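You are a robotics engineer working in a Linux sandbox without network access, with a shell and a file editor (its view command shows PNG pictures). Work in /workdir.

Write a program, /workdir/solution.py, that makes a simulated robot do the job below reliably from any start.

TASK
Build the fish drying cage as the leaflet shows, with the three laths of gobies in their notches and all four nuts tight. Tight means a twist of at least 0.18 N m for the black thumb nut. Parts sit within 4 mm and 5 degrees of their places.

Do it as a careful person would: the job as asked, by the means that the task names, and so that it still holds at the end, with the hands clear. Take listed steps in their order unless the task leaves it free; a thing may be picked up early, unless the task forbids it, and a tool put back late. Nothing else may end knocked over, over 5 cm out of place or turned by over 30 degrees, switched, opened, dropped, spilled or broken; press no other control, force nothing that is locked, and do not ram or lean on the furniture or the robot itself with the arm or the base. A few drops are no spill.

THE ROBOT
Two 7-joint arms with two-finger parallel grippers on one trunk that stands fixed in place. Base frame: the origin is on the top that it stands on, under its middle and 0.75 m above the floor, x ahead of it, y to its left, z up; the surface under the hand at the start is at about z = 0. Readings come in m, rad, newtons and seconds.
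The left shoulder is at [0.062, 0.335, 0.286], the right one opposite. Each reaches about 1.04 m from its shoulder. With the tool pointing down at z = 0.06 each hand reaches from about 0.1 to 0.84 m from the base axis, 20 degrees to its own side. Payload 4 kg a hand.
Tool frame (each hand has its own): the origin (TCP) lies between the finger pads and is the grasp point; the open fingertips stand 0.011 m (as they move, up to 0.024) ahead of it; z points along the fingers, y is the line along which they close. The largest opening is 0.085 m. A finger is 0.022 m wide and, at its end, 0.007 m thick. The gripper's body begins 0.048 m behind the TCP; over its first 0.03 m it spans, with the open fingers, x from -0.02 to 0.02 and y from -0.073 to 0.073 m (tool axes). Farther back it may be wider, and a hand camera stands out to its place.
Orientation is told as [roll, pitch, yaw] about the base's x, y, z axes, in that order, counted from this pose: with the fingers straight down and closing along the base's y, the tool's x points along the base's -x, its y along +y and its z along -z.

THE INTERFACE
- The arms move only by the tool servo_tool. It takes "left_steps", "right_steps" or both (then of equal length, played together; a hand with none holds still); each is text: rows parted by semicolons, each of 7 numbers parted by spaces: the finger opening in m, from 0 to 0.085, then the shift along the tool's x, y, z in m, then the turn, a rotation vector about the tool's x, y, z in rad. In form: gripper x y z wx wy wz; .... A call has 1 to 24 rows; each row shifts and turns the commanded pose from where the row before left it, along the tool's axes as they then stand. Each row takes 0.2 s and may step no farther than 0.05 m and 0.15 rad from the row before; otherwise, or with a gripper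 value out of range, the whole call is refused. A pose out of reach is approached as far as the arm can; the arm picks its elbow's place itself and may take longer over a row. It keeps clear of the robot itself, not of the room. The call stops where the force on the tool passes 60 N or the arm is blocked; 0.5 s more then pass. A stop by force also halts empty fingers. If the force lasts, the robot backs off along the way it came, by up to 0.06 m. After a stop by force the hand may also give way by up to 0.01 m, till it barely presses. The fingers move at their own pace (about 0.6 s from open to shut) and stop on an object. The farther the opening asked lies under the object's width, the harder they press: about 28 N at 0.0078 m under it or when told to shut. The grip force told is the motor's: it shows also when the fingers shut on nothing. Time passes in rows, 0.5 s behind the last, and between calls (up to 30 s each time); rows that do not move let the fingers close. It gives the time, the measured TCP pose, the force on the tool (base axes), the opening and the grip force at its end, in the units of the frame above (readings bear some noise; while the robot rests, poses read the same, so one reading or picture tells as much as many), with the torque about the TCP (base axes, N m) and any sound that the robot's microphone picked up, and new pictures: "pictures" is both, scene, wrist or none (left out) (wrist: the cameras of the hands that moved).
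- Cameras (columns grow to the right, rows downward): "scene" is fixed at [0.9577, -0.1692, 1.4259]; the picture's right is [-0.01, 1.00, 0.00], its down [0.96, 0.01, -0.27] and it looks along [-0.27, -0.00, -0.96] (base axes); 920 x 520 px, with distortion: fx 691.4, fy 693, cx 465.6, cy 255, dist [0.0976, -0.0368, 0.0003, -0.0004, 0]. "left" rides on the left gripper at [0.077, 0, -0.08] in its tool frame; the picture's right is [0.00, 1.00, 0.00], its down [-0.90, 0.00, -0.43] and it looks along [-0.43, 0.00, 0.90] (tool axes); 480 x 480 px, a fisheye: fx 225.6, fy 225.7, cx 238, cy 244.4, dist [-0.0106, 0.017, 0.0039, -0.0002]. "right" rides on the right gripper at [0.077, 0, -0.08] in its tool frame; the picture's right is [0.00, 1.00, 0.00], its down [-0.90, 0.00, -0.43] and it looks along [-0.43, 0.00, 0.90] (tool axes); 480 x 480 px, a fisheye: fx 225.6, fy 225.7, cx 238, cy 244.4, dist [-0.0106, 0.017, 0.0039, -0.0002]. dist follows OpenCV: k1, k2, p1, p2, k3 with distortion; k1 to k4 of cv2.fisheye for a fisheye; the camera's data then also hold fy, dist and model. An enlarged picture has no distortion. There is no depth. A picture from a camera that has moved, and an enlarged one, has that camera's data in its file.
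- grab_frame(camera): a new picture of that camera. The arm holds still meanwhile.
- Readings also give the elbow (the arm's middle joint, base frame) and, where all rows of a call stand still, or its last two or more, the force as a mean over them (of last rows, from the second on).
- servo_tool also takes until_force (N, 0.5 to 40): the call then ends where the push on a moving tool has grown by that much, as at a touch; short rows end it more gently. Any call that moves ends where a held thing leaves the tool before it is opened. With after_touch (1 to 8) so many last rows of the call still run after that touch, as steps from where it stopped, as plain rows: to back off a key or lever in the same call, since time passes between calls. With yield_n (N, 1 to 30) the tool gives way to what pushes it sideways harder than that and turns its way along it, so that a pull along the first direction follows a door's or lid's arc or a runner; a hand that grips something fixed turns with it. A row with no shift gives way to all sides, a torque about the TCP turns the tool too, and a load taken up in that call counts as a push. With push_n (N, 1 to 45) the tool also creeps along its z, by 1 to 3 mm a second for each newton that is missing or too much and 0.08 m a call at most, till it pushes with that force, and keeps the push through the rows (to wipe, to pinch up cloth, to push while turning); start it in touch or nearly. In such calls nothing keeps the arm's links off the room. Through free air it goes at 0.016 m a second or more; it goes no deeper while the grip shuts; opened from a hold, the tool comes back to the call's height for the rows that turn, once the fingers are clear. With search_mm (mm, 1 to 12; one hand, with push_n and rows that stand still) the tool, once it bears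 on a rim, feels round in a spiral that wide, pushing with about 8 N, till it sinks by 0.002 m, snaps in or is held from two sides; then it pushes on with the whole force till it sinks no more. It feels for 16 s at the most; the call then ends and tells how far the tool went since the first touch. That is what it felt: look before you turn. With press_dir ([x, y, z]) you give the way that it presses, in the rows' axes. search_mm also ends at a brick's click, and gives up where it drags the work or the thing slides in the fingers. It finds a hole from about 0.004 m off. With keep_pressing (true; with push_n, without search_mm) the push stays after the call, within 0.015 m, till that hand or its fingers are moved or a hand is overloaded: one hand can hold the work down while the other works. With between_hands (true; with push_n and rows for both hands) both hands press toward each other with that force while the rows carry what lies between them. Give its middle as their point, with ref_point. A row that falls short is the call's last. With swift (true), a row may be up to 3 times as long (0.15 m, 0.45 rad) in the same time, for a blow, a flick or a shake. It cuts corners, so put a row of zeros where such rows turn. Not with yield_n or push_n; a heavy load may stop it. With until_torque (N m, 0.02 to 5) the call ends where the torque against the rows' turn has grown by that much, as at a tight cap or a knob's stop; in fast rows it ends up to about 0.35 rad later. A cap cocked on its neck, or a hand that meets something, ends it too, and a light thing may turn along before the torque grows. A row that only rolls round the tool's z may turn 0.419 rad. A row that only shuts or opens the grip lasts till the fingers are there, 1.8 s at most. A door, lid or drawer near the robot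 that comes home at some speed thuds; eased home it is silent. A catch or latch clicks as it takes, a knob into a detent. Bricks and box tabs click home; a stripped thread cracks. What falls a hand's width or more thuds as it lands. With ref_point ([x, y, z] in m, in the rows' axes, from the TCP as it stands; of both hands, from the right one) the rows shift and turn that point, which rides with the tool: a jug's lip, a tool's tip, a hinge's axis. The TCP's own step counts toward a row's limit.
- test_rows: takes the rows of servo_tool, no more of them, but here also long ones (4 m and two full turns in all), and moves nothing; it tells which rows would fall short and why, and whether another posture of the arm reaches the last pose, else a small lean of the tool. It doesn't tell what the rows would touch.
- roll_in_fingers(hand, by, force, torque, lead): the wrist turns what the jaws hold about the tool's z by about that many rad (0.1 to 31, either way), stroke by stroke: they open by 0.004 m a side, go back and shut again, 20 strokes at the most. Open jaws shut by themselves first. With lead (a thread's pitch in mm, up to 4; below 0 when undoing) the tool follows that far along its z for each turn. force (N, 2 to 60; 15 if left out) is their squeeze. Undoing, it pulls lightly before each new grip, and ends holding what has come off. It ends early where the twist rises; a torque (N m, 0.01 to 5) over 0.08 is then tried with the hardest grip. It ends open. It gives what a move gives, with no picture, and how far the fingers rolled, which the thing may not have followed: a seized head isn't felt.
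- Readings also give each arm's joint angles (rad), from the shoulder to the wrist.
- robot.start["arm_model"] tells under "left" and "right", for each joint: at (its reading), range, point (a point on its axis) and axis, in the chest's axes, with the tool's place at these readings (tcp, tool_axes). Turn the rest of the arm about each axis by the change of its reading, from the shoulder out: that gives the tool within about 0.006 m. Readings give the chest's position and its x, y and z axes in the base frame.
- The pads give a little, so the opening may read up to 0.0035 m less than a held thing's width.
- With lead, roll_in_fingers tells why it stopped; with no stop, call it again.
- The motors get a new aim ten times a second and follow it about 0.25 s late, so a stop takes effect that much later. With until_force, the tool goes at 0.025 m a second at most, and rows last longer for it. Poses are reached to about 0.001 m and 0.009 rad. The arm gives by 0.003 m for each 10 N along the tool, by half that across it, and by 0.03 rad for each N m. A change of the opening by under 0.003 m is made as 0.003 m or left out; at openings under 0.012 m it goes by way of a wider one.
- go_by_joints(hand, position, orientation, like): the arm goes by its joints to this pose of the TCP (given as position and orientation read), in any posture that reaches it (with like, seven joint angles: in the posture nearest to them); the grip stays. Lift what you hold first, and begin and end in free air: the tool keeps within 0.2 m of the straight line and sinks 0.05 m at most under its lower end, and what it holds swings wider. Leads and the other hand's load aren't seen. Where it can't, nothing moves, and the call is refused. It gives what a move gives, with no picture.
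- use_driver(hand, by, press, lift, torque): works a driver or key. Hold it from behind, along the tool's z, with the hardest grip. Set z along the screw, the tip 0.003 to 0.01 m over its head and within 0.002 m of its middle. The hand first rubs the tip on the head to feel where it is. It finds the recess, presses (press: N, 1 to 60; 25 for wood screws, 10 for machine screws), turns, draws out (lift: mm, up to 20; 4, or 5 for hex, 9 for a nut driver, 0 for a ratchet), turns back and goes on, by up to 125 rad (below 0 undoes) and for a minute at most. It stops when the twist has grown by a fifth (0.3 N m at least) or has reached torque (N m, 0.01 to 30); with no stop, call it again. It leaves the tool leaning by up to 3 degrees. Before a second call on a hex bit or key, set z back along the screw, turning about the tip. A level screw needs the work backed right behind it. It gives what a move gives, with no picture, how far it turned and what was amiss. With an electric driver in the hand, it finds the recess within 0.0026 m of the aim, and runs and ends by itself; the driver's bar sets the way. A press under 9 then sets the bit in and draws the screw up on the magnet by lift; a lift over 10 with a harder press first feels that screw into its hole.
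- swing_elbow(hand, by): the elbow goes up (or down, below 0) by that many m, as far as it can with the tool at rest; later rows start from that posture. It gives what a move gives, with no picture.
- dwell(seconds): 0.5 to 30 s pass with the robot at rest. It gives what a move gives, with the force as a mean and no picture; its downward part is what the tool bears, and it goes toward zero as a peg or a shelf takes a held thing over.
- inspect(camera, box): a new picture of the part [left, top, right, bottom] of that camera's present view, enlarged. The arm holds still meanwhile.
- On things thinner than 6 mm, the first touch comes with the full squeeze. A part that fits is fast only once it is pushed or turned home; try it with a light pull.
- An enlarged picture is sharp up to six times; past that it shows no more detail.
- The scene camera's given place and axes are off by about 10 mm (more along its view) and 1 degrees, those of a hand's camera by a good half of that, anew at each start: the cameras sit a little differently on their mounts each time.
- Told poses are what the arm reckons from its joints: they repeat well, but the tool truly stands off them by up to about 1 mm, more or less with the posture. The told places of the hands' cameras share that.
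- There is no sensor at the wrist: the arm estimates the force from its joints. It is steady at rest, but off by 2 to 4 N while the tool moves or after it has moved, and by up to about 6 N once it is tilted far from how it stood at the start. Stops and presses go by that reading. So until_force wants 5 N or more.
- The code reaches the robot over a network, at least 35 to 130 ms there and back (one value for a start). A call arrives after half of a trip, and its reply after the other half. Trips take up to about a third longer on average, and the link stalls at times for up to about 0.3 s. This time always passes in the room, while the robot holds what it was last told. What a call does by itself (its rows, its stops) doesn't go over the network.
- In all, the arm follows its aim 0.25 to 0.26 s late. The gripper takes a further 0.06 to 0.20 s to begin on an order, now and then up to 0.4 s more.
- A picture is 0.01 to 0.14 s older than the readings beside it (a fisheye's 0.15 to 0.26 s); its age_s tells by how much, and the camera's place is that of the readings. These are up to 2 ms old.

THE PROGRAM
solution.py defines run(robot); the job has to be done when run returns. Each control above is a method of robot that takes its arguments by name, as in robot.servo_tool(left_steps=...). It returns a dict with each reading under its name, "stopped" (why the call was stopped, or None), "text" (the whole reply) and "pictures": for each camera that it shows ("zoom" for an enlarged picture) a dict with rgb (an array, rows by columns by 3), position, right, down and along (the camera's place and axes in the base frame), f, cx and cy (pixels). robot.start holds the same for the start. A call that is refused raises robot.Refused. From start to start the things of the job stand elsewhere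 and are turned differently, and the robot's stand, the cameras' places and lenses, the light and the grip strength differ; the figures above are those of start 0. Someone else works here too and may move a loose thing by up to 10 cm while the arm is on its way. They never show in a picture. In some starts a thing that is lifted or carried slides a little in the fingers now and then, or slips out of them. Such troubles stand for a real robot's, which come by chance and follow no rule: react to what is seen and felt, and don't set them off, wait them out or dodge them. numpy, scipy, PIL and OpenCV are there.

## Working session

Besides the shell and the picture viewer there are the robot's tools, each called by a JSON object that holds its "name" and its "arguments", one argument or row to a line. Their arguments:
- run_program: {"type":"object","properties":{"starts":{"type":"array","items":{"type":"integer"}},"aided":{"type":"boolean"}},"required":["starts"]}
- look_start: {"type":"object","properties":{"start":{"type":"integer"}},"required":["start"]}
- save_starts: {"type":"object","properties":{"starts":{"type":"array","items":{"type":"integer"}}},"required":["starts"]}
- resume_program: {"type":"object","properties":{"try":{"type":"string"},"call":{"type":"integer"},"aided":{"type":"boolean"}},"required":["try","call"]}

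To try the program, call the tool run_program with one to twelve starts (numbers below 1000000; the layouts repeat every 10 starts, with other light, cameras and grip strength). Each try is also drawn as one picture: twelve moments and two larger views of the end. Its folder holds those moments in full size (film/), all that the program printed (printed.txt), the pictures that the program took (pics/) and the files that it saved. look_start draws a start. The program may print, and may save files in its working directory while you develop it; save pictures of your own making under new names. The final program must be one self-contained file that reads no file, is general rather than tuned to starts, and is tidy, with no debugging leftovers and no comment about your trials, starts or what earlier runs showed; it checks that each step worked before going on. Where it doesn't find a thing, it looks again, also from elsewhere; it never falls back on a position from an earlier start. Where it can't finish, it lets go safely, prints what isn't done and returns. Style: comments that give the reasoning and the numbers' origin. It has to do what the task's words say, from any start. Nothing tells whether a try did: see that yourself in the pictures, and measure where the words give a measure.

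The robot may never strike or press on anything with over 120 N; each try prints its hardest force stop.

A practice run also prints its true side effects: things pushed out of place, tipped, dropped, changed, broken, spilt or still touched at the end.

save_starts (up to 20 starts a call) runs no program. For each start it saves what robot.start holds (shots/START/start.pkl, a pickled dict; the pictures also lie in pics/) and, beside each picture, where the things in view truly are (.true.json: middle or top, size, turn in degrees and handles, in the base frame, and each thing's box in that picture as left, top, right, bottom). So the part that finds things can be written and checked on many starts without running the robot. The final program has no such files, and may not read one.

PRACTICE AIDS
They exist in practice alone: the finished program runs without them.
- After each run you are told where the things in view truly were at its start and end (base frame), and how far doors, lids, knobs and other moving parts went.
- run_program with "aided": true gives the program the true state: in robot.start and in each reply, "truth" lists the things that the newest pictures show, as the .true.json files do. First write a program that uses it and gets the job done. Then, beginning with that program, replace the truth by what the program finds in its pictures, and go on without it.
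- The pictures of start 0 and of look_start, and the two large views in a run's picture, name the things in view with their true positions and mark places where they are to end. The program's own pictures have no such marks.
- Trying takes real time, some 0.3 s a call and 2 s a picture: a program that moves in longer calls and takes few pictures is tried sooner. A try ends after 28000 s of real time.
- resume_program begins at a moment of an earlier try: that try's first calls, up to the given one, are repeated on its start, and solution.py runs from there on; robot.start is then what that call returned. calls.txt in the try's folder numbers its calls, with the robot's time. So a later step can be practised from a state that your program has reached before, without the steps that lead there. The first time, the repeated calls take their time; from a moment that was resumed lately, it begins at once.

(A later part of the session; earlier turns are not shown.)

```bash
cd /workdir; cat src/70_plan.py src/75_hands.py
```

```text
# ---------------------------------------------------------------- where parts go, and how they are held

# Where a part is tried, in turn, if it does not go in (mm). The fits catch from about 1 mm off, so the
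# aim is tried twice and then on two rings round it.
SEARCH = [(0, 0)] * 2 + [(r * np.cos(a), r * np.sin(a)) for r, count in ((1.2, 5), (2.3, 9))
                         for a in 4 * PI * np.arange(count) / count]


class Seat:
    """A part's place in the cage, in the base's frame. entry is how far above it the fit begins (m)."""

    def __init__(self, kind, x, y, z, yaw, entry):
        self.kind, self.entry = kind, entry * MM
        self.nominal = shift(x * MM, y * MM, z * MM) @ turn(z=yaw)
        self.plan, self.offsets = None, itertools.cycle(SEARCH)  # how it was filled, and where it is tried next

    def variants(self):
        """The turns that look the same once the part is in."""
        count = {"post": 1, "nut": 8}.get(self.kind, 2)
        return [turn(z=2 * PI * k / count) for k in range(count)]


def leaflet():
    """The leaflet's steps 2 to 7 (step 1 is the base itself), each with its seats."""
    (a, b), top = CORNERS[0], POST_HEIGHT + ROOF_THICKNESS
    # A post's grooves face its two neighbours; a lath's lower bar meets the panels first.
    return [[Seat("post", x, y, 0, PI + k * PI / 2, ROD_TIP) for k, (x, y) in enumerate(CORNERS)],
            [Seat("short panel", x, 0, 0, PI / 2, POST_HEIGHT) for x in (a, -a)],
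            [Seat("long panel", 0, y, 0, 0, POST_HEIGHT) for y in (b, -b)],
            [Seat("lath", x, 0, PANEL_HEIGHT - NOTCH_DEPTH, PI / 2, NOTCH_DEPTH + 7) for x in NOTCHES],
            [Seat("roof", 0, 0, POST_HEIGHT, 0, ROD_TIP - POST_HEIGHT)],
            [Seat("nut", x, y, top, 0, ROD_TIP - top) for x, y in CORNERS]]


class Grasp:
    """A tool pose in a part's frame, from the fingertips' pose and the width between them (mm)."""

    def __init__(self, tips, width, cost=0.0, by_touch=False):
        self.pose, self.cost, self.by_touch = tips @ shift(z=-fingertip(width * MM)), cost, by_touch
        self.width, self.opening = width * MM, (width + 18) * MM

    def fits(self, opening):
        """The pads give by up to 3.5 mm (task sheet)."""
        return self.width - 4 * MM < opening < self.width + 1.5 * MM


# How wide each part is in the fingers and at what height of it the fingertips end (mm). The grip is as deep as
# the 37 mm pads and the part allow: between the heads of a lath's middle fish, just clear of the roof's board.
TOP_HOLDS = {"post": (24, POST_HEIGHT - 32), "short panel": (6, PANEL_HEIGHT - 32), "long panel": (6, PANEL_HEIGHT - 34),
             "lath": (8, -15), "roof": (15.6, ROOF_THICKNESS + 3), "nut": (28, 3.5)}


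@functools.cache
def top_grasps(kind):
    """The grasps from above with which a part can be put in. Leaning about the closing axis adds reach."""
    width, height = TOP_HOLDS[kind]
    count = {"post": 4, "nut": 8}.get(kind, 2)
    # A leaning pad's lower corner dips by half its width times the lean.
    return [Grasp(shift(z=(height + 11 * abs(lean)) * MM) @ turn(z=2 * PI * k / count) @ DOWN @ turn(y=lean), width, 10 * abs(lean))
            for lean in ((0,) if kind in ("nut", "post") else (0, 0.2, -0.2, 0.35, -0.35)) for k in range(count)]


def pinches(kind):
    """Where else a part can be held: a spot, the way the fingers close, its width, and how far the tips pass it (mm)."""
    x, y, z = np.eye(3)
    if kind == "post":
        return [((0, 0, h), axis, 24, past) for h in (20, 45, 67, 90, 115) for axis in (x, y) for past in (9, 3)]
    if kind == "nut":
        return [((0, 0, 10), (np.cos(a), np.sin(a), 0), 28, past) for a in PI * np.arange(4) / 4 for past in (5, 2)] + [((0, 0, 8), z, 16, 7)]
    if kind == "roof":
        return [((0, 0, 21), y, 15.6, 9)] + [((a, b, 4), z, 8, 14) for a, b in ((108, 0), (-108, 0), (0, 73), (0, -73))]
    if kind == "lath":
        return ([((a, 0, 1), y, 8, 6) for a in (-55, -28, 0, 28, 55)] + [((a, 0, 0.5), z, 15, past) for a in (-62, 62) for past in (7, 3)]
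                + [((a, 0, -27), x, 12, 4) for a in FISH])
    a, top = SHAPES[kind].corners[:, 0].max() / MM - 8, PANEL_HEIGHT - 8 - NOTCH_DEPTH * (kind == "long panel")
    bars = [((way * a, 0, h), x) for way in (1, -1) for h in (40, 66, 93)] + [((b, 0, 8), z) for b in (-28, 0, 28)]
    bars += [((b, 0, top), z) for b in (-28, 0, 28) if kind == "short panel"]
    spots = [spot for spot, _ in bars] + [(b, 0, h) for b in (-a, a) for h in (8, PANEL_HEIGHT - 8)]
    spots += [(b, 0, PANEL_HEIGHT - 8) for b in (-28, 28) if kind == "long panel"]
    # A panel that lies flat can only be taken across a bar, with one fingertip on the gauze.
    return [(spot, y, 6, 11) for spot in spots] + [(spot, across, 16, -0.7) for spot, across in bars]


@functools.cache
def all_grasps(kind):
    """The grasps from above, and those from all sides in which the gripper's body stays clear of the part."""
    part, grasps = Body(kind, np.eye(4)), list(top_grasps(kind))
    for spot, closing, width, past in pinches(kind):
        hand = gripper_shape((width + 1) * MM, with_camera=True)
        lever = np.linalg.norm(np.array(spot) * MM - part.shape.middle)
        for y in (np.array(closing, float), -np.array(closing, float)):
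            first = np.array([0, 0, 1.0]) if abs(y[2]) < 0.5 else np.array([1.0, 0, 0])
            for angle in PI * np.arange(16) / 8:
                z = turn(*(angle * y))[:3, :3] @ first
                # A long lever, a shallow bite and a pad that stands on its corner all make for a weaker hold.
                cost = 0.3 + 8 * lever + 0.5 * (past < 5) + 0.3 * abs(np.sin(2 * angle))
                grasp = Grasp(frame((spot + past * z) * MM, np.c_[np.cross(y, z), y, z]), width, cost, past < 0)
                if not overlap(Body("hand", grasp.pose, shape=hand), part, -0.4 * MM):
                    grasps.append(grasp)
    return grasps


class Plan:
    """Which hand puts which part into which seat, and how."""

    def __init__(self, hand, part, grasp, seat, variant):
        self.hand, self.part, self.grasp, self.seat, self.variant = hand, part, grasp, seat, variant
        # Once it is in: whether it was seen to sit, is tight (a nut), and has passed its last check, after how many tries.
        self.seen, self.tight, self.final, self.tries = False, False, False, 0


class Hold(Body):
    """A part in a hand. Its own pose is how far the part lies off the grasp that was meant."""

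    def __init__(self, hand, part, grasp):
        # The pads centre and square the part; along them it stays as it stood.
        x, _, z, _, pivot, _ = untwist(inverse(hand.pose) @ part.place() @ grasp.pose)
        super().__init__("hold", shift(x, 0, z) @ turn(y=pivot), hand)
        self.part, self.grasp, self.home = part, grasp, None  # home: the tool's pose when it was picked up
        part.parent, part.pose = self, inverse(grasp.pose)

    def tool_for(self, pose):
        """The tool's pose that puts the part at a pose."""
        return pose @ inverse(self.pose @ self.part.pose)


def strain(hand, tool):
    """A cost for long reach, for a wound-up wrist and for leaning far."""
    reach = np.linalg.norm(tool[:2, 3] - hand.shoulder[:2])
    return 20 * max(reach - 0.55, 0) + 0.2 * wrap(heading(tool) - hand.bearing(tool)) ** 2 + 4 * max(0.9 + tool[2, 2], 0)


def clear(grasp, tools, obstacles):
    """Whether the open gripper keeps 1 mm from the obstacles in all of these poses."""
    bulk = gripper_shape(grasp.opening, with_camera=True)
    return not any(overlap(Body("hand", tool, shape=bulk), other, 1 * MM) for tool in tools for other in obstacles)


MEETING = np.array([0.5, 0, 0.45])  # where the hands pass a part on: midway between them, over all else
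APART = 0.14  # how far to its own side each hand waits before and after
HAND_OVER = 3  # its cost: it is a risk of its own, as large as that of a very long reach


def meeting(giver, held, taker, wanted):
    """A pose of the part in mid-air at which two hands can hold it with these grasps, or None."""
    left, right = (held.pose, wanted.pose)[::giver.side]
    if wanted.by_touch or left[:3, 2] @ right[:3, 2] > 0.4:  # the forearms have to lie well apart
        return None
    for first, second in ((held, wanted), (wanted, held)):
        closed = Body("hand", second.pose, shape=gripper_shape(second.width, with_camera=True))
        if not clear(first, [first.pose, first.pose @ shift(z=-0.03)], [closed]):
            return None
    # The hands mirror each other, pointing as far down as their grasps allow, or else more forward.
    across, together = unit(right[:3, 2] - left[:3, 2]), left[:3, 2] + right[:3, 2]
    opposed = np.linalg.norm(together) < 0.1
    up = -unit(np.cross(across, np.cross(left[:3, 0] if opposed else together, across)))
    for pitch in PI * np.arange(8) / 4 if opposed else (0, 0.5, 1.0):
        axes = turn(y=-pitch)[:3, :3] @ np.array([np.cross(across, up), across, up])
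        pose = frame(MEETING - axes @ (left[:3, 3] + right[:3, 3]) / 2, axes)
        if all(hand.posture_for(shift(y=hand.side * aside) @ pose @ grasp.pose) is not None
               for aside in (0, APART) for hand, grasp in ((giver, held), (taker, wanted))):
            return pose
    return None


class Planner:
    """Chooses hands and grasps. A leg is a hand with its grasp; a part may need several legs to its seat."""

    def __init__(self, bench):
        self.bench, self.hands = bench, bench.rig.hands
        self.failed = []  # tool poses at which taking a part went wrong

    def pick_cost(self, hand, part, grasp):
        tool = part.place() @ grasp.pose
        again = sum(np.abs(tool - other).max() < 0.1 and np.linalg.norm((tool - other)[:3, 3]) < 0.01 for other in self.failed)
        return grasp.cost + strain(hand, tool) + 0.2 * np.linalg.norm(hand.aim[:2, 3] - tool[:2, 3]) + 2 * again

    def can_pick(self, hand, part, grasp):
        tool = part.place() @ grasp.pose
        over = tool @ shift(z=-0.05)
        way = [tool, tool @ shift(z=-0.025), over] + [raised(over, h) for h in (0.04, 0.08, 0.12)]
        return (tool[2, 2] < -0.45 and clear(grasp, way, self.bench.obstacles(part))
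                and all(hand.posture_for(T) is not None for T in (tool, raised(tool, 0.04))))

    def seated(self, plan):
        return self.bench.base.pose @ plan.seat.nominal @ plan.variant

    def put_cost(self, plan):
        return strain(plan.hand, self.seated(plan) @ plan.grasp.pose)

    def can_put(self, plan):
        tool = self.seated(plan) @ plan.grasp.pose
        high = raised(tool, self.bench.clearance(plan.part) - self.seated(plan)[2, 3])
        others = [other for other in self.bench.parts if other is not plan.part]
        return clear(plan.grasp, [tool], others) and all(plan.hand.posture_for(T) is not None for T in (high, tool))

    def endings(self, part, seats):
        return [Plan(hand, part, grasp, seat, variant) for hand in self.hands for grasp in top_grasps(part.kind)
                for seat in seats for variant in seat.variants()]

    def direct(self, parts, seats):
        """The most comfortable way to bring one of the parts straight to one of the seats, or None."""
        options, least = [], np.full((len(parts), len(seats)), np.inf)
        for i, part in enumerate(parts):
            for plan in self.endings(part, seats):
                pair, cost = (i, seats.index(plan.seat)), self.pick_cost(plan.hand, part, plan.grasp) + self.put_cost(plan)
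                options.append((pair, cost, plan))
                least[pair] = min(least[pair], cost)
        # Parts and seats are paired as a whole, lest the last part be left with a seat that no hand can bring it to.
        pairs = set(zip(*linear_sum_assignment(least)))
        can_pick = functools.cache(self.can_pick)
        for _, _, plan in sorted(options, key=lambda option: (option[0] not in pairs, option[1])):
            if can_pick(plan.hand, plan.part, plan.grasp) and self.can_put(plan):
                return plan
        return None

    def route(self, part, seats, first_legs):
        """The cheapest chain of hand-overs from one of the first legs (cost, hand, grasp): its cost, legs and plan."""
        tops, endings, queue, done, order = top_grasps(part.kind), {}, [], set(), itertools.count()
        for plan in sorted(self.endings(part, seats), key=self.put_cost):
            endings.setdefault((plan.hand, plan.grasp), []).append(plan)

        def offer(cost, legs, plan=None):
            """A leg without a grasp from above needs at least one more hand-over."""
            heapq.heappush(queue, (cost + HAND_OVER * (legs[-1][1] not in tops), next(order), cost, legs, plan))

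        for cost, hand, grasp in first_legs:
            offer(cost, [(hand, grasp)])
        # A best-first search; reach and clearance take time, so they are tested only when a leg's turn comes.
        while queue:
            _, _, cost, legs, plan = heapq.heappop(queue)
            if plan:
                return cost, legs, plan
            leg = hand, grasp = legs[-1]
            if leg in done or not (meeting(*legs[-2], *leg) is not None if legs[1:] else hand.load or self.can_pick(hand, part, grasp)):
                continue
            done.add(leg)
            for plan in itertools.islice(filter(self.can_put, endings.get(leg, [])[:8]), 1):
                offer(cost + self.put_cost(plan), legs, plan)
            if len(legs) < 4:
                for wanted in all_grasps(part.kind) if len(done) < 100 else tops:
                    offer(cost + HAND_OVER + wanted.cost, legs + [(self.bench.rig.other(hand), wanted)])
        return np.inf, [], None

    def route_from_rest(self, part, seats):
        """The best legs and plan for a part that lies anyhow. One whose two ends are alike may go in either way up."""
        routes = []
        for pose in [part.pose] + ([part.pose @ FLIPS[part.kind]] if part.kind in FLIPS and not standing(part) else []):
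            part.pose = pose
            first_legs = [(self.pick_cost(hand, part, grasp), hand, grasp) for hand in self.hands for grasp in all_grasps(part.kind)]
            routes.append((*self.route(part, seats, first_legs), pose))
        _, legs, plan, part.pose = min(routes, key=lambda route: route[0])
        return legs, plan

    def choose(self, parts, seats):
        """The legs and the plan for the next part: one in a hand first, then a stray one, which may lie in the way."""
        for hand in self.hands:
            if hand.load:
                return self.route(hand.load.part, seats, [(0, hand, hand.load.grasp)])[1:]
        for part in sorted(parts, key=lambda part: not part.strayed):
            plan = None if part.strayed else self.direct(parts, seats)
            legs, plan = ([(plan.hand, plan.grasp)], plan) if plan else self.route_from_rest(part, seats)
            if plan:
                return legs, plan
        return [], None


# ---------------------------------------------------------------- taking parts, passing them on, letting go

# The spots of a part that are worth an enlarged picture (mm, in its own frame).
MARKS = {"post": [(0, 0, 0), (0, 0, POST_HEIGHT)], "nut": [(0, 0, NUT_HEIGHT)], "lath": [(64, 0, 8), (-64, 0, 8)],
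         "short panel": [(x, 0, z) for x in (50, -50) for z in (0, PANEL_HEIGHT)],
         "long panel": [(x, 0, PANEL_HEIGHT) for x in (80, -80)], "roof": [(x, y, ROOF_THICKNESS) for x, y in CORNERS]}
TURN_STEP = np.radians(0.5)


class Handling:
    def __init__(self, robot):
        self.rig = Rig(robot)
        self.bench = Bench(self.rig)
        self.planner = Planner(self.bench)

    def observe(self, hand, part):
        """The hand camera's picture, and enlargements of the part's marks on the camera's side."""
        views = [self.rig.look(hand)]
        for mark in apply(part.place(), np.array(MARKS[part.kind]) * MM):
            if apply(inverse(hand.pose), mark)[0] > -0.03:
                views.append(self.rig.zoom(hand, mark, 24 * MM))
        return [view for view in views if view]

    def observe_twice(self, hand, part, station, height=EMPTY_CLEARANCE):
        """A thin part shows little from straight above; so the camera first looks past one of its faces."""
        aside = min((shift(*station[:2, :2] @ (-0.08, y), max(height - station[2, 3], 0)) @ station for y in (0.06, -0.06)),
                    key=lambda pose: np.linalg.norm(pose[:2, 3] - hand.shoulder[:2]))
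        views = []
        for pose in (hand.within_reach(aside), station):
            self.rig.travel(hand, pose, height)
            views += self.observe(hand, part)
        return views

    def measure_hold(self, hand, views):
        """A part can slide along the pads, and pivot between them; a thin or a short one shows only its depth."""
        hold = hand.load
        spans = (2, 0, 10, 0, 80, 0) if hold.part.kind in ("post", "roof") else (0, 0, 10, 0, 0, 0)
        for _ in range(2):  # a slide may be longer than one sweep reaches
            share = refit(views, hold.part, hold, spans, (0.3, 0.2, 1, 3, 2, 2), self.bench.bodies(), 0.02)
        return share

    def align(self, hand, body, goal, within=0.58):
        """Nudges the hand till a body that rides on it is at the goal, to within so many of the arm's steps."""
        for nudge in range(4):
            view = self.rig.look(hand)
            T = body.place()
            # The arm takes up poses in steps of 1 mm and half a degree, so only whole steps are asked for.
            spin = untwist(goal @ inverse(T))[3:] / TURN_STEP
            spin = TURN_STEP * np.round(spin) * (np.abs(spin) > within)
            way = (goal[:3, 3] - T[:3, 3] - np.cross(spin, T[:3, 3] - hand.pose[:3, 3])) / MM
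            way = MM * np.round(way) * (np.abs(way) > (within, within, 1.2))
            note("   miss", untwist(inverse(goal) @ T) * 1e3)  # DEBUG
            if np.linalg.norm(way) > 0.02:
                raise Trouble(f"the {hand.name} hand does not get where it is sent")
            if nudge == 3 or not (spin.any() or way.any()):
                return view
            self.rig.move(hand, frame(hand.aim[:3, 3] + way, turn(*spin)[:3, :3] @ hand.aim[:3, :3]), rest=2)

    def close_on(self, hand, part, grasp, goal):
        """Brings the open fingers round a part, along their own length, and shuts them. Returns what went wrong."""
        rig, opening, before = self.rig, hand.grip, goal @ shift(z=-0.035)
        goal = goal @ shift(z=-3 * MM * grasp.by_touch)
        rig.move(hand, before)
        if rig.move(hand, goal, stride=0.006, rest=2, until_force=10):
            problem = f"the fingers met something on the way to the {part.kind}"
        elif not still_there([self.align(hand, hand, goal, within=1.3)], part, self.bench.bodies()):
            problem = f"the {part.kind} has been moved"
        else:
            if grasp.by_touch:  # a bite of 3 mm is less than the pictures can vouch for
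                rig.move(hand, hand.aim @ shift(z=9 * MM), stride=0.001, until_force=6)
                note("   felt", untwist(inverse(goal) @ hand.pose) * 1e3, hand.force)  # DEBUG
            rig.set_grip(hand, 0)
            note("   opening", round(hand.opening * 1e3, 1), hand.squeeze, hand.force)  # DEBUG
            if grasp.fits(hand.opening):
                return None
            problem = f"the fingers did not close on the {part.kind}"
            rig.set_grip(hand, opening)
        rig.move(hand, before, stride=0.02)
        return problem

    def take(self, hand, part, grasp, doubt=4):
        """Books a part to the hand that has closed on it, and measures its place along the pads, known to doubt (mm)."""
        hand.load = Hold(hand, part, grasp)
        views = self.observe(hand, part)
        before = hand.load.pose  # DEBUG
        refit(views, part, hand.load, (doubt, 0, 0, 0, 0, 0), (1, 0.4, 0.1, 3, 1, 4), self.bench.bodies(), 0.03)
        note(self.rig.count(), "   held share %.2f" % agreement(views, part, self.bench.bodies())[0], untwist(before) * 1e3, "->", untwist(hand.load.pose) * 1e3)  # DEBUG
        SHOW(self, views, [part], "held")  # DEBUG

    def pick(self, hand, part, grasp):
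        rig, bench = self.rig, self.bench
        rig.park(rig.other(hand))
        hand.grip = grasp.opening
        # With the fingers leaning far, the camera hangs lower than they do.
        goal = part.pose @ grasp.pose
        views = self.observe_twice(hand, part, goal @ shift(z=-0.05), EMPTY_CLEARANCE + 0.1 * (1 + goal[2, 2]))
        before = part.pose  # DEBUG
        seen = any(lay_on(views, part, bench.bodies(), slide) > SURE - 0.1 * part.strayed for slide in (2.5, 5))
        note(rig.count(), "pick", part.kind, hand.name, "share %.2f" % agreement(views, part, bench.bodies())[0], "moved", untwist(inverse(before) @ part.pose) * 1e3, part.pose[:3, 3] * 1e3)  # DEBUG
        SHOW(self, views, [part], "pick")  # DEBUG
        # A leaning panel is taken half upright, which leaves it free on both sides in its stand.
        tilt = untwist(turn(z=-heading(part.pose)) @ part.pose)[3] if "panel" in part.kind and standing(part) else 0
        goal = part.pose @ turn(x=-tilt / 2) @ grasp.pose
        hand.grip = min(WIDE, hand.grip + 2 * abs(apply(inverse(goal), (part.pose @ grasp.pose)[:3, 3])[1]))
        problem = self.close_on(hand, part, grasp, goal) if seen else f"the {part.kind} is not where it was"
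        if problem:
            self.planner.failed.append(goal)
            part.lose()
            raise Trouble(problem)
        self.take(hand, part, grasp)
        hand.load.home = hand.aim
        # No part weighs over 4 N; a harder pull means that it is caught on something.
        up = part.place()[:3, 2] if standing(part) else np.array([0, 0, 1])
        if rig.move(hand, shift(*0.035 * up) @ hand.aim, stride=0.005, until_force=15):
            self.planner.failed.append(goal)
            self.set_down(hand)
            raise Trouble(f"the {part.kind} is caught on something")

    def let_go(self, hand):
        hold, hand.load = hand.load, None
        hold.part.attach(None)
        self.rig.set_grip(hand, hold.grasp.opening)

    def set_down(self, hand):
        """Puts a part back where the hand took it, or else on a free spot; a post is unlikely to meet its peg again."""
        rig, part, target = self.rig, hand.load.part, hand.load.home
        if target is None or np.linalg.norm(hand.aim[:3, 3] - target[:3, 3]) > 0.04:
            target = self.bench.free_spot(hand, part) if target is None or part.kind == "post" else target
            rig.travel(hand, hand.within_reach(raised(target, LOOKOUT + 0.03 - target[2, 3])), LOOKOUT + 0.03)
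        rig.move(hand, raised(target, -3 * MM), stride=0.005, until_force=8)
        self.let_go(hand)
        part.lose()
        rig.move(hand, hand.aim @ shift(z=-0.04), stride=0.02)

    def hand_over(self, giver, taker, grasp):
        """Passes a part to the other hand in mid-air, which is how a fallen part is turned upright."""
        rig, hold, part = self.rig, giver.load, giver.load.part
        pose = meeting(giver, hold.grasp, taker, grasp)
        goal, taker.grip = pose @ grasp.pose, grasp.opening
        rig.park(taker)
        rig.travel(giver, self.waiting(giver, giver.aim), MEETING[2] - 0.05, rest=0)
        try:
            rig.take_posture(giver, shift(y=giver.side * APART) @ pose @ hold.grasp.pose)
            rig.take_posture(taker, shift(y=taker.side * APART) @ goal)
            rig.move(taker, goal @ shift(z=-0.1), rest=2)
            rig.move(giver, pose @ hold.grasp.pose, stride=0.03, rest=2)
            views = self.observe(taker, part)
            share = refit(views + self.observe(giver, part), part, hold, (6, 0, 10, 0, 200, 0), (1, 0.5, 1, 10, 20, 10), self.bench.bodies(), 0.03)
            note(rig.count(), "meeting share %.2f" % share, untwist(hold.pose) * 1e3)  # DEBUG
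            SHOW(self, views, [part], "meet")  # DEBUG
            # The two arms reckon a little differently, so the last word is the taker's.
            rig.move(taker, part.place() @ grasp.pose @ shift(z=-0.045), rest=2)
            views += self.observe(taker, part)
            share = refit(views, part, hold, (3, 3, 3, 0, 0, 0), (2, 2, 2, 15, 15, 15), self.bench.bodies(), 0.03)
            note(rig.count(), "   taker share %.2f" % share, untwist(hold.pose) * 1e3)  # DEBUG
            SHOW(self, views[::-1], [part], "take")  # DEBUG
            problem = self.close_on(taker, part, grasp, part.place() @ grasp.pose) if share > 0.45 else f"the {part.kind} has turned in the fingers"
            if problem:
                raise Trouble(problem)
            giver.load = None
            self.take(taker, part, grasp)
            rig.set_grip(giver, hold.grasp.opening)
        finally:
            self.separate()

    def waiting(self, hand, tool):
        """A pose high up on the hand's own side, with the tool turned as given; a part needs room to swing."""
        return hand.within_reach(frame(MEETING + (0, hand.side * (0.28 if hand.load else 0.5), 0), tool[:3, :3]))

    def separate(self):
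        """The empty hand draws back first; then both go to their own sides and turn their fingers down."""
        hands = sorted(self.rig.hands, key=lambda hand: bool(hand.load))
        for hand in hands:
            back = hand.aim @ shift(z=0 if hand.load else -0.06)
            self.rig.move(hand, back, frame((back[0, 3], hand.side * max(hand.side * back[1, 3], APART), back[2, 3]), back[:3, :3]), stride=0.03)
        for hand in hands:
            self.rig.take_posture(hand, self.waiting(hand, looking_down(0, 0, 0, PI)))
```

```bash
cd /workdir; cat src/80_job.py; cat dev/hook.py dev/exp_job.py dev/exp_slip.py
```

```text
# ---------------------------------------------------------------- the job

TIGHT = 0.3  # N m; the task asks for 0.18, and the wrist's twist is only an estimate
# How far a seated part may be measured off (mm and mrad). The task allows 4 mm and 87 mrad; a part that
# rests on a rim is at least 4.5 mm high or 60 mrad aslant.
LEEWAY = np.array([3.5, 3.5, 3.8, 35, 35, 150]) * MM
SQUARE = np.radians(2.5)  # a post that is turned by more is put straight; that is half of what the task allows
PATIENCE = 6  # setbacks in a row before giving up


class Job(Handling):
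    def __init__(self, robot):
        super().__init__(robot)
        self.steps = leaflet()

    def seats(self, kind=None):
        return [seat for step in self.steps for seat in step if kind in (None, seat.kind)]

    def cage(self):
        return [self.bench.base] + [seat.plan.part for seat in self.seats() if seat.plan]

    # ---- fitting

    def seat_pose(self, plan):
        """Where the part has to go, as the two posts or panels that take it really stand within their play."""
        seat, nominal = plan.seat, self.bench.base.pose @ plan.seat.nominal
        if seat.kind in ("post", "roof", "nut"):
            return nominal @ plan.variant
        mouths = []
        for support in sorted(self.seats("long panel" if seat.kind == "lath" else "post"),
                              key=lambda other: np.linalg.norm(other.nominal[:2, 3] - seat.nominal[:2, 3]))[:2]:
            along = apply(inverse(seat.nominal), support.nominal[:3, 3])[0]
            # A groove's middle is 9 mm from its post's axis.
            along -= 0 if seat.kind == "lath" else np.sign(along) * 9 * MM
            found = inverse(nominal) @ support.plan.part.place() @ inverse(support.nominal @ support.plan.variant) @ seat.nominal
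            mouths.append((along, *(apply(found, (along, 0, seat.entry))[:2] - (along, 0))))
        (a, xa, ya), (b, xb, yb) = mouths
        return nominal @ shift((xa + xb) / 2, (ya + yb) / 2) @ turn(z=(ya - yb) / (a - b)) @ plan.variant

    def measure_base(self, views, lift=0.0):
        """The base is loose, and each arm reckons its place a little differently."""
        before = self.bench.base.pose
        if sum(map(len, contours(views, self.cage(), self.bench.bodies()))) < 150:  # the roof in a hand hides it
            return
        if self.bench.locate_cage(views, self.cage(), 3, lift) < 0.5:
            self.bench.base.pose = before
            raise Trouble("the base is not where it was")

    def height_left(self, plan):
        return plan.part.place()[2, 3] - self.seat_pose(plan)[2, 3]

    def study(self, plan, part):
        """The empty hand measures the base over a seat, with the arm much as it stands to fill it."""
        hand, over = plan.hand, self.planner.seated(plan) @ plan.grasp.pose
        self.rig.park(self.rig.other(hand))
        over[2, 3] = max(over[2, 3] + 0.06, EMPTY_CLEARANCE)
        views = self.observe_twice(hand, part, hand.within_reach(over))
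        self.measure_base(views, lift=0.3)
        return views

    def lower(self, plan, height, **options):
        """Straight down till the part is this high over its seat. Returns whether it touched something first."""
        return self.rig.move(plan.hand, raised(plan.hand.aim, height - self.height_left(plan)), **options)

    def insert(self, plan):
        """Goes down into the seat. Returns whether the part got there, or as near as a slide in the fingers explains."""
        entry = plan.seat.entry
        # 6 N is the gentlest stop that the arm's force estimate allows. A nut meets its thread 6 mm down the rod.
        touched = self.lower(plan, entry - 8 * MM, stride=0.002, rest=2, until_force=6)
        note(self.rig.count(), "   peck", touched, untwist(inverse(raised(self.seat_pose(plan), entry)) @ plan.part.place()) * 1e3, plan.hand.force)  # DEBUG
        if plan.part.kind == "nut":
            self.measure_hold(plan.hand, self.observe(plan.hand, plan.part))
            return self.height_left(plan) < entry - 3.5 * MM
        # The arm strays by a millimetre on a long way down, which would twist the posts; so it goes in stages.
        for height in np.arange(entry - 40 * MM, 15 * MM, -40 * MM):
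            touched = touched or self.lower(plan, height, rest=2, until_force=10)
            if not touched:
                self.align(plan.hand, plan.part, raised(self.seat_pose(plan), self.height_left(plan)), within=0.9)
        touched = touched or self.lower(plan, -2.5 * MM, stride=0.003, until_force=6)
        note("   home", touched, untwist(inverse(self.seat_pose(plan)) @ plan.part.place()) * 1e3, plan.hand.force)  # DEBUG
        return self.height_left(plan) < min(25 * MM, entry / 2)

    def level(self, plan, over):
        """A lath that caught at one end has pivoted, unseen from edge on; set down beside its notches, it turns back."""
        aside = frame(over[:3, 3] + 12 * MM * over[:3, 1], over[:3, :3])
        self.rig.move(plan.hand, aside)
        self.lower(plan, plan.seat.entry - 14 * MM, stride=0.002, until_force=12)
        note("   levelled at", self.height_left(plan) * 1e3)  # DEBUG
        self.rig.move(plan.hand, aside, over, rest=2)

    def carry_over(self, hand, pose, height):
        """Brings the part in a hand over a pose, at least this high and clear of the cage."""
        target, safe = hand.load.tool_for(pose), self.bench.clearance(hand.load.part) - pose[2, 3]
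        self.rig.travel(hand, hand.within_reach(raised(target, max(height, safe))), target[2, 3] + safe)

    def take_afresh(self, plan):
        """How a panel has shifted in the fingers can't be seen from edge on. So it is stood across the base's
        tray, which levels it, and the loosened fingers slide down to their first hold."""
        rig, hand, panel, grasp = self.rig, plan.hand, plan.part, plan.grasp
        aslant = 0.44 * (panel.kind == "long panel")  # that keeps its ends 12 mm from the short panels
        spot = self.bench.base.pose @ frame((0, 0, TRAY[2] * MM), (plan.seat.nominal @ plan.variant @ turn(z=aslant))[:3, :3])
        self.carry_over(hand, spot, 0)
        if rig.move(hand, hand.load.tool_for(raised(spot, 0.035)), stride=0.005, until_force=10):
            raise Trouble(f"the {panel.kind} met something over the tray")
        rig.move(hand, hand.load.tool_for(raised(spot, -0.012)), stride=0.002, until_force=10)
        note(rig.count(), "   stood at", (panel.place()[2, 3] - spot[2, 3]) * 1e3)  # DEBUG
        home, hand.load = hand.load.home, None
        panel.parent, panel.pose = None, spot
        rig.set_grip(hand, 13 * MM)  # any narrower opening is reached by way of a wider one
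        rig.move(hand, spot @ grasp.pose, stride=0.005, rest=2)
        rig.set_grip(hand, 0)
        self.take(hand, panel, grasp, doubt=12)
        hand.load.home = home

    def hover(self, plan, gap):
        """Brings the part this high over its seat. Returns the pictures taken on the way, or None if it met something."""
        hand, part = plan.hand, plan.part
        # The first look is from high enough to see the seat past the part; the second from just over it.
        self.carry_over(hand, self.seat_pose(plan), plan.seat.entry + 45 * MM)
        views = self.observe(hand, part)
        SHOW(self, views, self.bench.parts, "far")  # DEBUG
        share = self.measure_hold(hand, views)
        note(self.rig.count(), "far share %.2f" % share, untwist(hand.load.pose) * 1e3, hand.force)  # DEBUG
        self.measure_base(views)
        if self.rig.move(hand, hand.load.tool_for(raised(self.seat_pose(plan), gap)), stride=0.01, rest=2, until_force=10):
            return None
        views += self.observe(hand, part)
        SHOW(self, views[-1:], self.bench.parts, "hover")  # DEBUG
        return views

    def put(self, plan):
        rig, hand, part, seat = self.rig, plan.hand, plan.part, plan.seat
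        rig.park(rig.other(hand))
        gap = seat.entry + (15 if plan.grasp.width < 10 * MM else 9) * MM  # a thin part's depth in the fingers is less well seen
        views = self.hover(plan, gap)
        # A lath that has shifted along the pads is best hung in its rack again and taken anew.
        for x, y in itertools.islice(seat.offsets, 3 if part.kind == "lath" else len(SEARCH)):
            if views:
                self.measure_base(views)
                self.align(hand, part, shift(x * MM, y * MM, gap) @ self.seat_pose(plan))
                over = hand.aim
                if self.insert(plan):
                    break
                rig.move(hand, over, stride=0.02, rest=2)
            if "panel" in part.kind:
                self.take_afresh(plan)
                views = self.hover(plan, gap)
            elif views:
                if part.kind == "lath":
                    self.level(plan, over)
                views = self.observe(hand, part)
                self.measure_hold(hand, views)
            else:
                raise Trouble(f"the {part.kind} met something on its way down")
        else:
            self.set_down(hand)
            raise Trouble(f"the {part.kind} does not go in")
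        hand.load, seat.plan = None, plan
        part.parent, part.pose = self.bench.base, inverse(self.bench.base.pose) @ self.seat_pose(plan)
        if part.kind == "nut":
            self.screw(plan)
        rig.set_grip(hand, plan.grasp.opening)
        rig.move(hand, raised(hand.aim, 0.05), stride=0.03)

    def screw(self, plan):
        """The M6 rods' pitch is 1 mm, and a nut has some 6 turns to go; one call makes two to three."""
        for _ in range(5):
            reply = self.rig.call("roll_in_fingers", hand=plan.hand.name, by=31, torque=TIGHT, lead=1.0)
            note("   roll", plan.hand.pose[:3, 3] * 1e3, plan.hand.force)  # DEBUG
            plan.hand.aim = plan.hand.pose
            if reply["stopped"]:
                break
        plan.tight = "torque asked for" in (reply["stopped"] or "")

    # ---- checking

    def inspect(self, seat):
        """Measures a part in the cage from two places and returns how far it is off (in the seat's axes).

        A part that does not sit is booked as loose again, so that it will be taken and put in anew.
        """
        bench, plan = self.bench, seat.plan
        part, seated = plan.part, seat.nominal @ plan.variant
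        views = self.study(plan, part)
        spans = {"post": (2.5, 2.5, 8, 0, 0, 120), "nut": (1.5, 1.5, 14, 0, 0, 0), "roof": (1.5, 1.5, 9, 80, 60, 0),
                 "lath": (2.5, 2.5, 9, 0, 80, 30)}.get(part.kind, (1.5, 1.5, 9, 0, 0, 0))
        freedom = np.array({"post": (1, 1, 0.7, 3, 3, 50), "nut": (1, 1, 3, 1, 1, 0)}.get(part.kind, (1.5, 1.5, 1, 8, 8, 15)))
        share = refit(views, part, part, spans, freedom, bench.bodies(), 0.04)
        off = untwist(inverse(seated) @ part.pose)
        note(self.rig.count(), "   placed", part.kind, "share %.2f" % share, off * 1e3)  # DEBUG
        SHOW(self, views, bench.parts, "placed")  # DEBUG
        if share < SURE - 0.1:
            seat.plan = None
            part.lose()
            raise Trouble(f"the {part.kind} is not in its place")
        if (np.abs(off) < LEEWAY).all():
            # Its height is now known better than it is seen, and will tell the base's in later pictures.
            part.pose = seated @ twist(off * (1, 1, 0, 1, 1, 1))
            fit(views, [part], {part: freedom * (1, 1, 0, 1, 1, 1)}, bench.bodies(), (0.7, 0.5, 0.3))
        elif part.kind == "nut":
            plan.tight = False  # it has caught the thread and must not be pulled
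        else:
            seat.plan, part.strayed = None, True
            part.attach(None)
            raise Trouble(f"the {part.kind} does not sit")
        plan.seen = True
        return off

    def regrip(self, plan, grasp):
        """Shuts the fingers on a part in the cage."""
        hand, part = plan.hand, plan.part
        hand.grip = grasp.opening
        self.rig.travel(hand, raised(part.place() @ grasp.pose, 0.05))
        self.measure_base(self.observe(hand, part))
        problem = self.close_on(hand, part, grasp, part.place() @ grasp.pose)
        if problem:
            raise Trouble(problem)

    def release(self, hand, grasp):
        self.rig.set_grip(hand, grasp.opening)
        self.rig.move(hand, raised(hand.aim, 0.05), stride=0.03)

    def square(self, seat):
        """A panel that brushes a groove's wall turns the post; it is taken by two corners and turned back."""
        plan, hand, post = seat.plan, seat.plan.hand, seat.plan.part
        yaw = self.inspect(seat)[5]
        plan.tries += 1
        plan.final = abs(yaw) < SQUARE or plan.tries > 3 and abs(yaw) < 2 * SQUARE
        if plan.final:
            return
        # The corners beside the grooves are 33.6 mm apart; 5 mm outward, the pads clear the panels.
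        grasps = [Grasp(shift(-3.5 * MM, -3.5 * MM, (POST_HEIGHT - 12) * MM) @ turn(z=a) @ DOWN, 33.6) for a in (PI / 4, -3 * PI / 4)]
        grasp = min(grasps, key=lambda grasp: strain(hand, post.place() @ grasp.pose))
        self.regrip(plan, grasp)
        axis = shift(*post.place()[:3, 3])
        self.rig.move(hand, axis @ turn(z=-yaw) @ inverse(axis) @ hand.aim, rest=2)
        post.pose = post.pose @ turn(z=-yaw)
        self.release(hand, grasp)

    def tighten(self, seat):
        """Once all four nuts are on, each is tried again: the later ones may have drawn the roof down."""
        plan = seat.plan
        plan.tries += 1
        self.rig.park(self.rig.other(plan.hand))
        self.regrip(plan, plan.grasp)
        self.screw(plan)
        self.release(plan.hand, plan.grasp)
        self.inspect(seat)
        plan.final = plan.tight
        if not plan.tight:
            raise Trouble("a nut does not come tight")

    # ---- the order of work

    def fill(self, seats):
        """Brings a part to one of these seats."""
        kind = seats[0].kind
        loose = [part for part in self.bench.of_kind(kind) if part not in self.cage()]
        legs, plan = self.planner.choose(loose, seats)
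        if plan is None:
            for part in loose:
                if part.parent is None:
                    part.lose()
            raise Trouble(f"no hand can bring a {kind} to its place" if loose else f"a {kind} is not to be seen")
        note("plan", [(hand.name, untwist(grasp.pose) * (1e3, 1e3, 1e3, 57.3, 57.3, 57.3), grasp.width * 1e3) for hand, grasp in legs] if legs[1:] else "")  # DEBUG
        if not legs[0][0].load:
            if kind == "roof":  # once in the hand, it hides the cage
                self.study(plan, Body(kind, self.planner.seated(plan)))
            self.pick(legs[0][0], plan.part, legs[0][1])
        for (giver, _), (taker, grasp) in zip(legs, legs[1:]):
            self.hand_over(giver, taker, grasp)
        self.put(plan)

    def next_task(self):
        """What is to be done next, as a method and its arguments; None when the cage is finished."""
        if not self.bench.base:
            return (self.bench.survey,)
        for seat in self.seats():
            if seat.plan and not seat.plan.seen:
                return self.inspect, seat
        for seats in self.steps:
            empty = [seat for seat in seats if not seat.plan]
            if empty and seats[0].kind == "roof":  # the last moment at which the posts can be got at
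                for seat in self.seats("post"):
                    if not seat.plan.final:
                        return self.square, seat
            if empty:
                return self.fill, empty
        unsure = [seat for seat in self.seats("nut") if not seat.plan.final]
        return (self.tighten, min(unsure, key=lambda seat: seat.plan.tries)) if unsure else None

    def rise(self):
        """Lifts both hands; an arm that has wound itself into an odd posture takes the usual one again."""
        for hand in self.rig.hands:
            try:
                self.rig.move(hand, hand.within_reach(raised(hand.aim, max(LOOKOUT + 0.07 * bool(hand.load) - hand.aim[2, 3], 0))))
            except Trouble:
                if hand.pose[2, 3] < LOOKOUT - 0.05:
                    raise
            usual = hand.posture_for(hand.aim, any_roll=True)
            if usual is None or np.abs(usual - hand.joints)[:6].max() > 1.5:
                self.rig.take_posture(hand, self.waiting(hand, looking_down(0, 0, 0, PI)))

    def recover(self, setbacks):
        """After a setback nothing is taken for granted: lost parts are sought, and the cage is checked."""
        self.rise()
        for hand in self.rig.hands:
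            if hand.load and setbacks % 3 == 0:  # a new grasp may do better
                self.set_down(hand)
        if not self.bench.base:
            return
        SNAP(self, (self.recover,))  # DEBUG
        self.bench.search(everywhere=setbacks in (2, 4))
        views = self.bench.find_cage(self.cage())
        for seat in self.seats("lath"):  # they lie loose in their notches
            if seat.plan and not still_there(views, seat.plan.part, self.bench.bodies()):
                seat.plan.part.lose()
                seat.plan = None

    def build(self):
        setbacks = 0
        for _ in range(120):  # 16 parts and their checks make about 45 tasks
            try:
                if setbacks:
                    self.recover(setbacks)
                task = self.next_task()
                if task is None:
                    return
                SNAP(self, task)  # DEBUG
                task[0](*task[1:])
                setbacks = 0
            except Trouble as trouble:
                print("Setback:", trouble)
                note("SETBACK", self.rig.count(), trouble)  # DEBUG
                setbacks += 1
                if setbacks > PATIENCE:
                    return

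    def finish(self):
        """Lets go of whatever is still held, clears the hands and tells what is left undone."""
        try:
            self.rise()
            for hand in self.rig.hands:
                if hand.load:
                    self.set_down(hand)
                self.rig.park(hand)
        except Trouble as trouble:
            print("Setback:", trouble)
        undone = [f"a {seat.kind} is missing" for seat in self.seats() if not (seat.plan and seat.plan.seen)]
        undone += ["a nut is not known to be tight" for seat in self.seats("nut") if seat.plan and not seat.plan.final]
        print("Not done: " + "; ".join(undone) if undone else "The cage is built and all four nuts are tight.")


def run(robot):
    job = Job(robot)
    job.build()
    job.finish()
def SHOW(*a): pass  # DEBUG
def SNAP(*a): pass  # DEBUG


# ======================= development hook (not part of the final program)
import pickle as _pickle, time as _time, traceback as _tb
class _Logged:
    def __init__(s, robot):
        s._r = robot; s.start = robot.start; s.Refused = robot.Refused; s.log = [("start", {}, s._strip(robot.start))]; s.t0=_time.time(); s.spent={}; s.first=s.log[0][2]; s.offset=0; s.t=0
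    def _strip(s, r):
        r = dict(r)
        if r.get("pictures"):
            r["pictures"] = {c: dict(p, rgb=cv2.imencode(".png", np.asarray(p["rgb"]))[1]) for c, p in r["pictures"].items()}
        return r
    def __getattr__(s, name):
        f = getattr(s._r, name)
        def g(**k):
            t=_time.time()
            try: r = f(**k)
            except s.Refused as e:
                s.log.append((name, k, {"refused": str(e)})); print("REFUSED", name, e); raise
            s.spent[name]=s.spent.get(name,0)+_time.time()-t
            s.log.append((name, k, s._strip(r))); s.t=r.get('t',s.t)
            if r.get("stopped") or name in ("roll_in_fingers",) or "search_mm" in k or "sound" in r["text"].lower():
                note("   call", len(s.log)-1, name, "STOP", str(r.get("stopped")).replace("the force on the tool changed by as much as was asked; the commanded pose now lies on the row's line, as far along as the tool got","touch"), "|", " / ".join(l for l in r["text"].split("\n") if not l.startswith(("left_","right_","chest","left joints","right joints","stopped in")))[:400])
            return r
        return g
def _wrap(fn):
    def run(robot):
        L = _Logged(robot)
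        try: fn(L)
        except Exception: note(_tb.format_exc()); print(_tb.format_exc().strip().split('\n')[-1][:200])
        finally:
            import os; note("cwd", os.getcwd())
            _pickle.dump(L.log, open("log.pkl", "wb")); open("notes.txt", "w").write("\n".join(NOTES)+"\n")
            print("real s", round(_time.time()-L.t0), "cpu", round(_time.process_time()), {k:round(v) for k,v in L.spent.items()}, "calls", len(L.log))
    return run
def _draw(view, bodies, blockers, up=1.25):
    im = cv2.resize(view.rgb.astype(np.uint8), None, fx=up, fy=up, interpolation=cv2.INTER_CUBIC)
    for c in contours([view], bodies, blockers):
        off, st = c.nearest_edges(0.3e-3); ok = (np.abs(off) < np.maximum(1, 0.5e-3 * c.scale)) & (st > FAINT)
        for u, cr, o in zip(c.pixels, c.crease, ok):
            cv2.circle(im, tuple(int(a) for a in np.round(((u + .5) * up - .5) * 16)), 13, ((0, 255, 0) if not cr else (0, 200, 255)) if o else (255, 0, 0), -1, cv2.LINE_AA, 4)
    return im
def SHOW(job, views, bodies, label):
    im = np.hstack([_draw(v, bodies, getattr(job, "bench", job).bodies()) for v in views[:6]])
    cv2.imwrite("v%04d_%s.jpg" % (int(job.rig.count()[1:]), label), im[..., ::-1], [cv2.IMWRITE_JPEG_QUALITY, 88])
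def SNAP(job, task=None):
    if not job.bench.base: return
    parts = job.bench.kit; L = job.rig.robot; H = job.rig.hands
    def pl(p): return (H.index(p.hand), parts.index(p.part), top_grasps(p.part.kind).index(p.grasp), p.variant, (p.seen, p.tight, p.final, p.tries))
    st = dict(start=L.first, bench={k: v for k, v in job.bench.__dict__.items() if isinstance(v, (float, np.ndarray))}, hands=[(h.camera.pose, h.aim, h.grip) for h in H],
              parts=[(p.kind, p.place(), p.lost, p.strayed) for p in parts], holders=[(h.pose, h.shape.boxes) for h in job.bench.holders],
              loads=[h.load and (parts.index(h.load.part), all_grasps(h.load.part.kind).index(h.load.grasp), h.load.pose, h.load.home) for h in H],
              seats=[[pl(s.plan) if s.plan else None for s in step] for step in job.steps])
    n = len(L.log) - 1 + L.offset
    _pickle.dump(st, open("state%04d.pkl" % n, "wb")); note("== state", n, "t", job.rig.robot.t, task[0].__name__ if task else "")
def _load(job, st):
    H = job.rig.hands
    for h, (c, a, g) in zip(H, st["hands"]): h.camera.pose, h.aim, h.grip = c, a, g
    b = job.bench; b.__dict__.update(st["bench"]); b.kit = [Part(v[0], v[1]) for v in st["parts"]]; b.holders = []
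    for p, v in zip(b.kit, st["parts"]):
        if v[2:]: p.lost, p.strayed = v[2:]
    b.base = b.of_kind("base")[0]
    for T, boxes in st["holders"]:
        sh = Shape(); sh.boxes = list(boxes / MM); b.holders.append(Body("holder", T, shape=sh.finish()))
    for h, v in zip(H, st.get("loads", ())):
        if v:
            p = b.kit[v[0]]; h.load = Hold(h, p, all_grasps(p.kind)[v[1]]); h.load.pose, h.load.home = v[2:]
    for step, S in zip(job.steps, st["seats"]):
        for s, v in zip(step, S):
            if v:
                p = b.kit[v[1]]
                if isinstance(v[2], dict): g = min(top_grasps(p.kind), key=lambda g: np.abs(g.pose - v[2]["pose"]).sum()); flags = (True, False, False, 0)
                else: g, flags = top_grasps(p.kind)[v[2]], v[4]
                s.plan = q = Plan(H[v[0]], p, g, s, v[3]); p.attach(b.base); q.seen, q.tight, q.final, q.tries = flags
def _start():
    import os, re
    return int(re.search(r"start(\d+)", os.getcwd()).group(1))
def _drop(job, hand, poses, row):
    """Follows the poses and lets go in mid-move at the given row, as a slip would."""
    rig, hold = job.rig, hand.load
    row = min(row, len(poses) - 1); poses = (poses + poses[-1:] * 2)[:row + 2]
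    text = hand.steps(poses[:row]); hand.grip = hold.grasp.opening + 0.01; text += "; " + hand.steps(poses[row:])
    r = rig.call("servo_tool", **{hand.name + "_steps": text})
    if r["stopped"]: hand.aim = hand.pose
    hand.load = None; hold.part.lose(); rig.call("dwell", seconds=1.5)
    note("DROP", rig.count(), hold.part.kind, "row", row, "at", hold.part.pose[:3, 3] * 1e3)
def _resume(robot, run, n):
    st = _pickle.load(open("/workdir/runs/%s/state%04d.pkl" % (run, n), "rb"))
    robot.first = st["start"]; robot.offset = n
    robot.start = dict(st["start"], pictures={c: dict(p, rgb=cv2.imdecode(p["rgb"], 1)) for c, p in st["start"]["pictures"].items()})
    job = Job(robot); job.rig.call("dwell", seconds=0.5); _load(job, st)
    return job
run=_wrap(run)
def _exp(robot):
    n = _start(); rng = np.random.default_rng(n)
    job = Job(robot); rig, bench = job.rig, job.bench
    todo = {str(k): int(rng.integers(KIT[str(k)] if k != "nut" else 2)) for k in KINDS(n, rng)}; note("TODO", todo); seen = {}
    carry, insert = job.carry_over, job.insert
    def carry_over(hand, pose, height):
        part = hand.load.part
        order = seen.setdefault(part.kind, [])
        if part not in order: order.append(part)
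        if todo.get(part.kind) == order.index(part):
            del todo[part.kind]
            target, safe = hand.load.tool_for(pose), bench.clearance(part) - pose[2, 3]
            end = hand.within_reach(raised(target, max(height, safe)))
            poses = hand.poses_along([hand.within_reach(raised(T, max(target[2, 3] + safe - T[2, 3], 0))) for T in (hand.aim, end)] + [end], 0.045)[:22]
            _drop(job, hand, poses, int(rng.integers(1, len(poses))))
            raise Trouble(f"forced drop of the {part.kind}")
        carry(hand, pose, height)
    job.carry_over = carry_over
    afresh = {"short panel", "long panel"} if AFRESH else set()
    def insert2(plan):
        if plan.part.kind in afresh:
            afresh.remove(plan.part.kind); note("FORCED MISS"); return False
        return insert(plan)
    job.insert = insert2
    def screw(plan): plan.tight = True
    job.screw = screw
    nxt = job.next_task
    def next_task():
        t = nxt()
        if t and (t[0] == job.tighten or t[0] == job.fill and t[1][0].kind == "nut" and ("nut" not in todo and not any(p.strayed for p in bench.kit if p.kind == "nut" and p not in job.cage()))): return None
        return t
    job.next_task = next_task
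    job.build(); SNAP(job); job.finish()
AFRESH = True
def KINDS(n, rng): return [["post", "lath", "nut"], ["short panel", "roof", "nut"], ["long panel", "nut"], ["post", "long panel"], ["short panel", "lath"], ["lath", "roof"]][n % 6]
run = _wrap(_exp)
```

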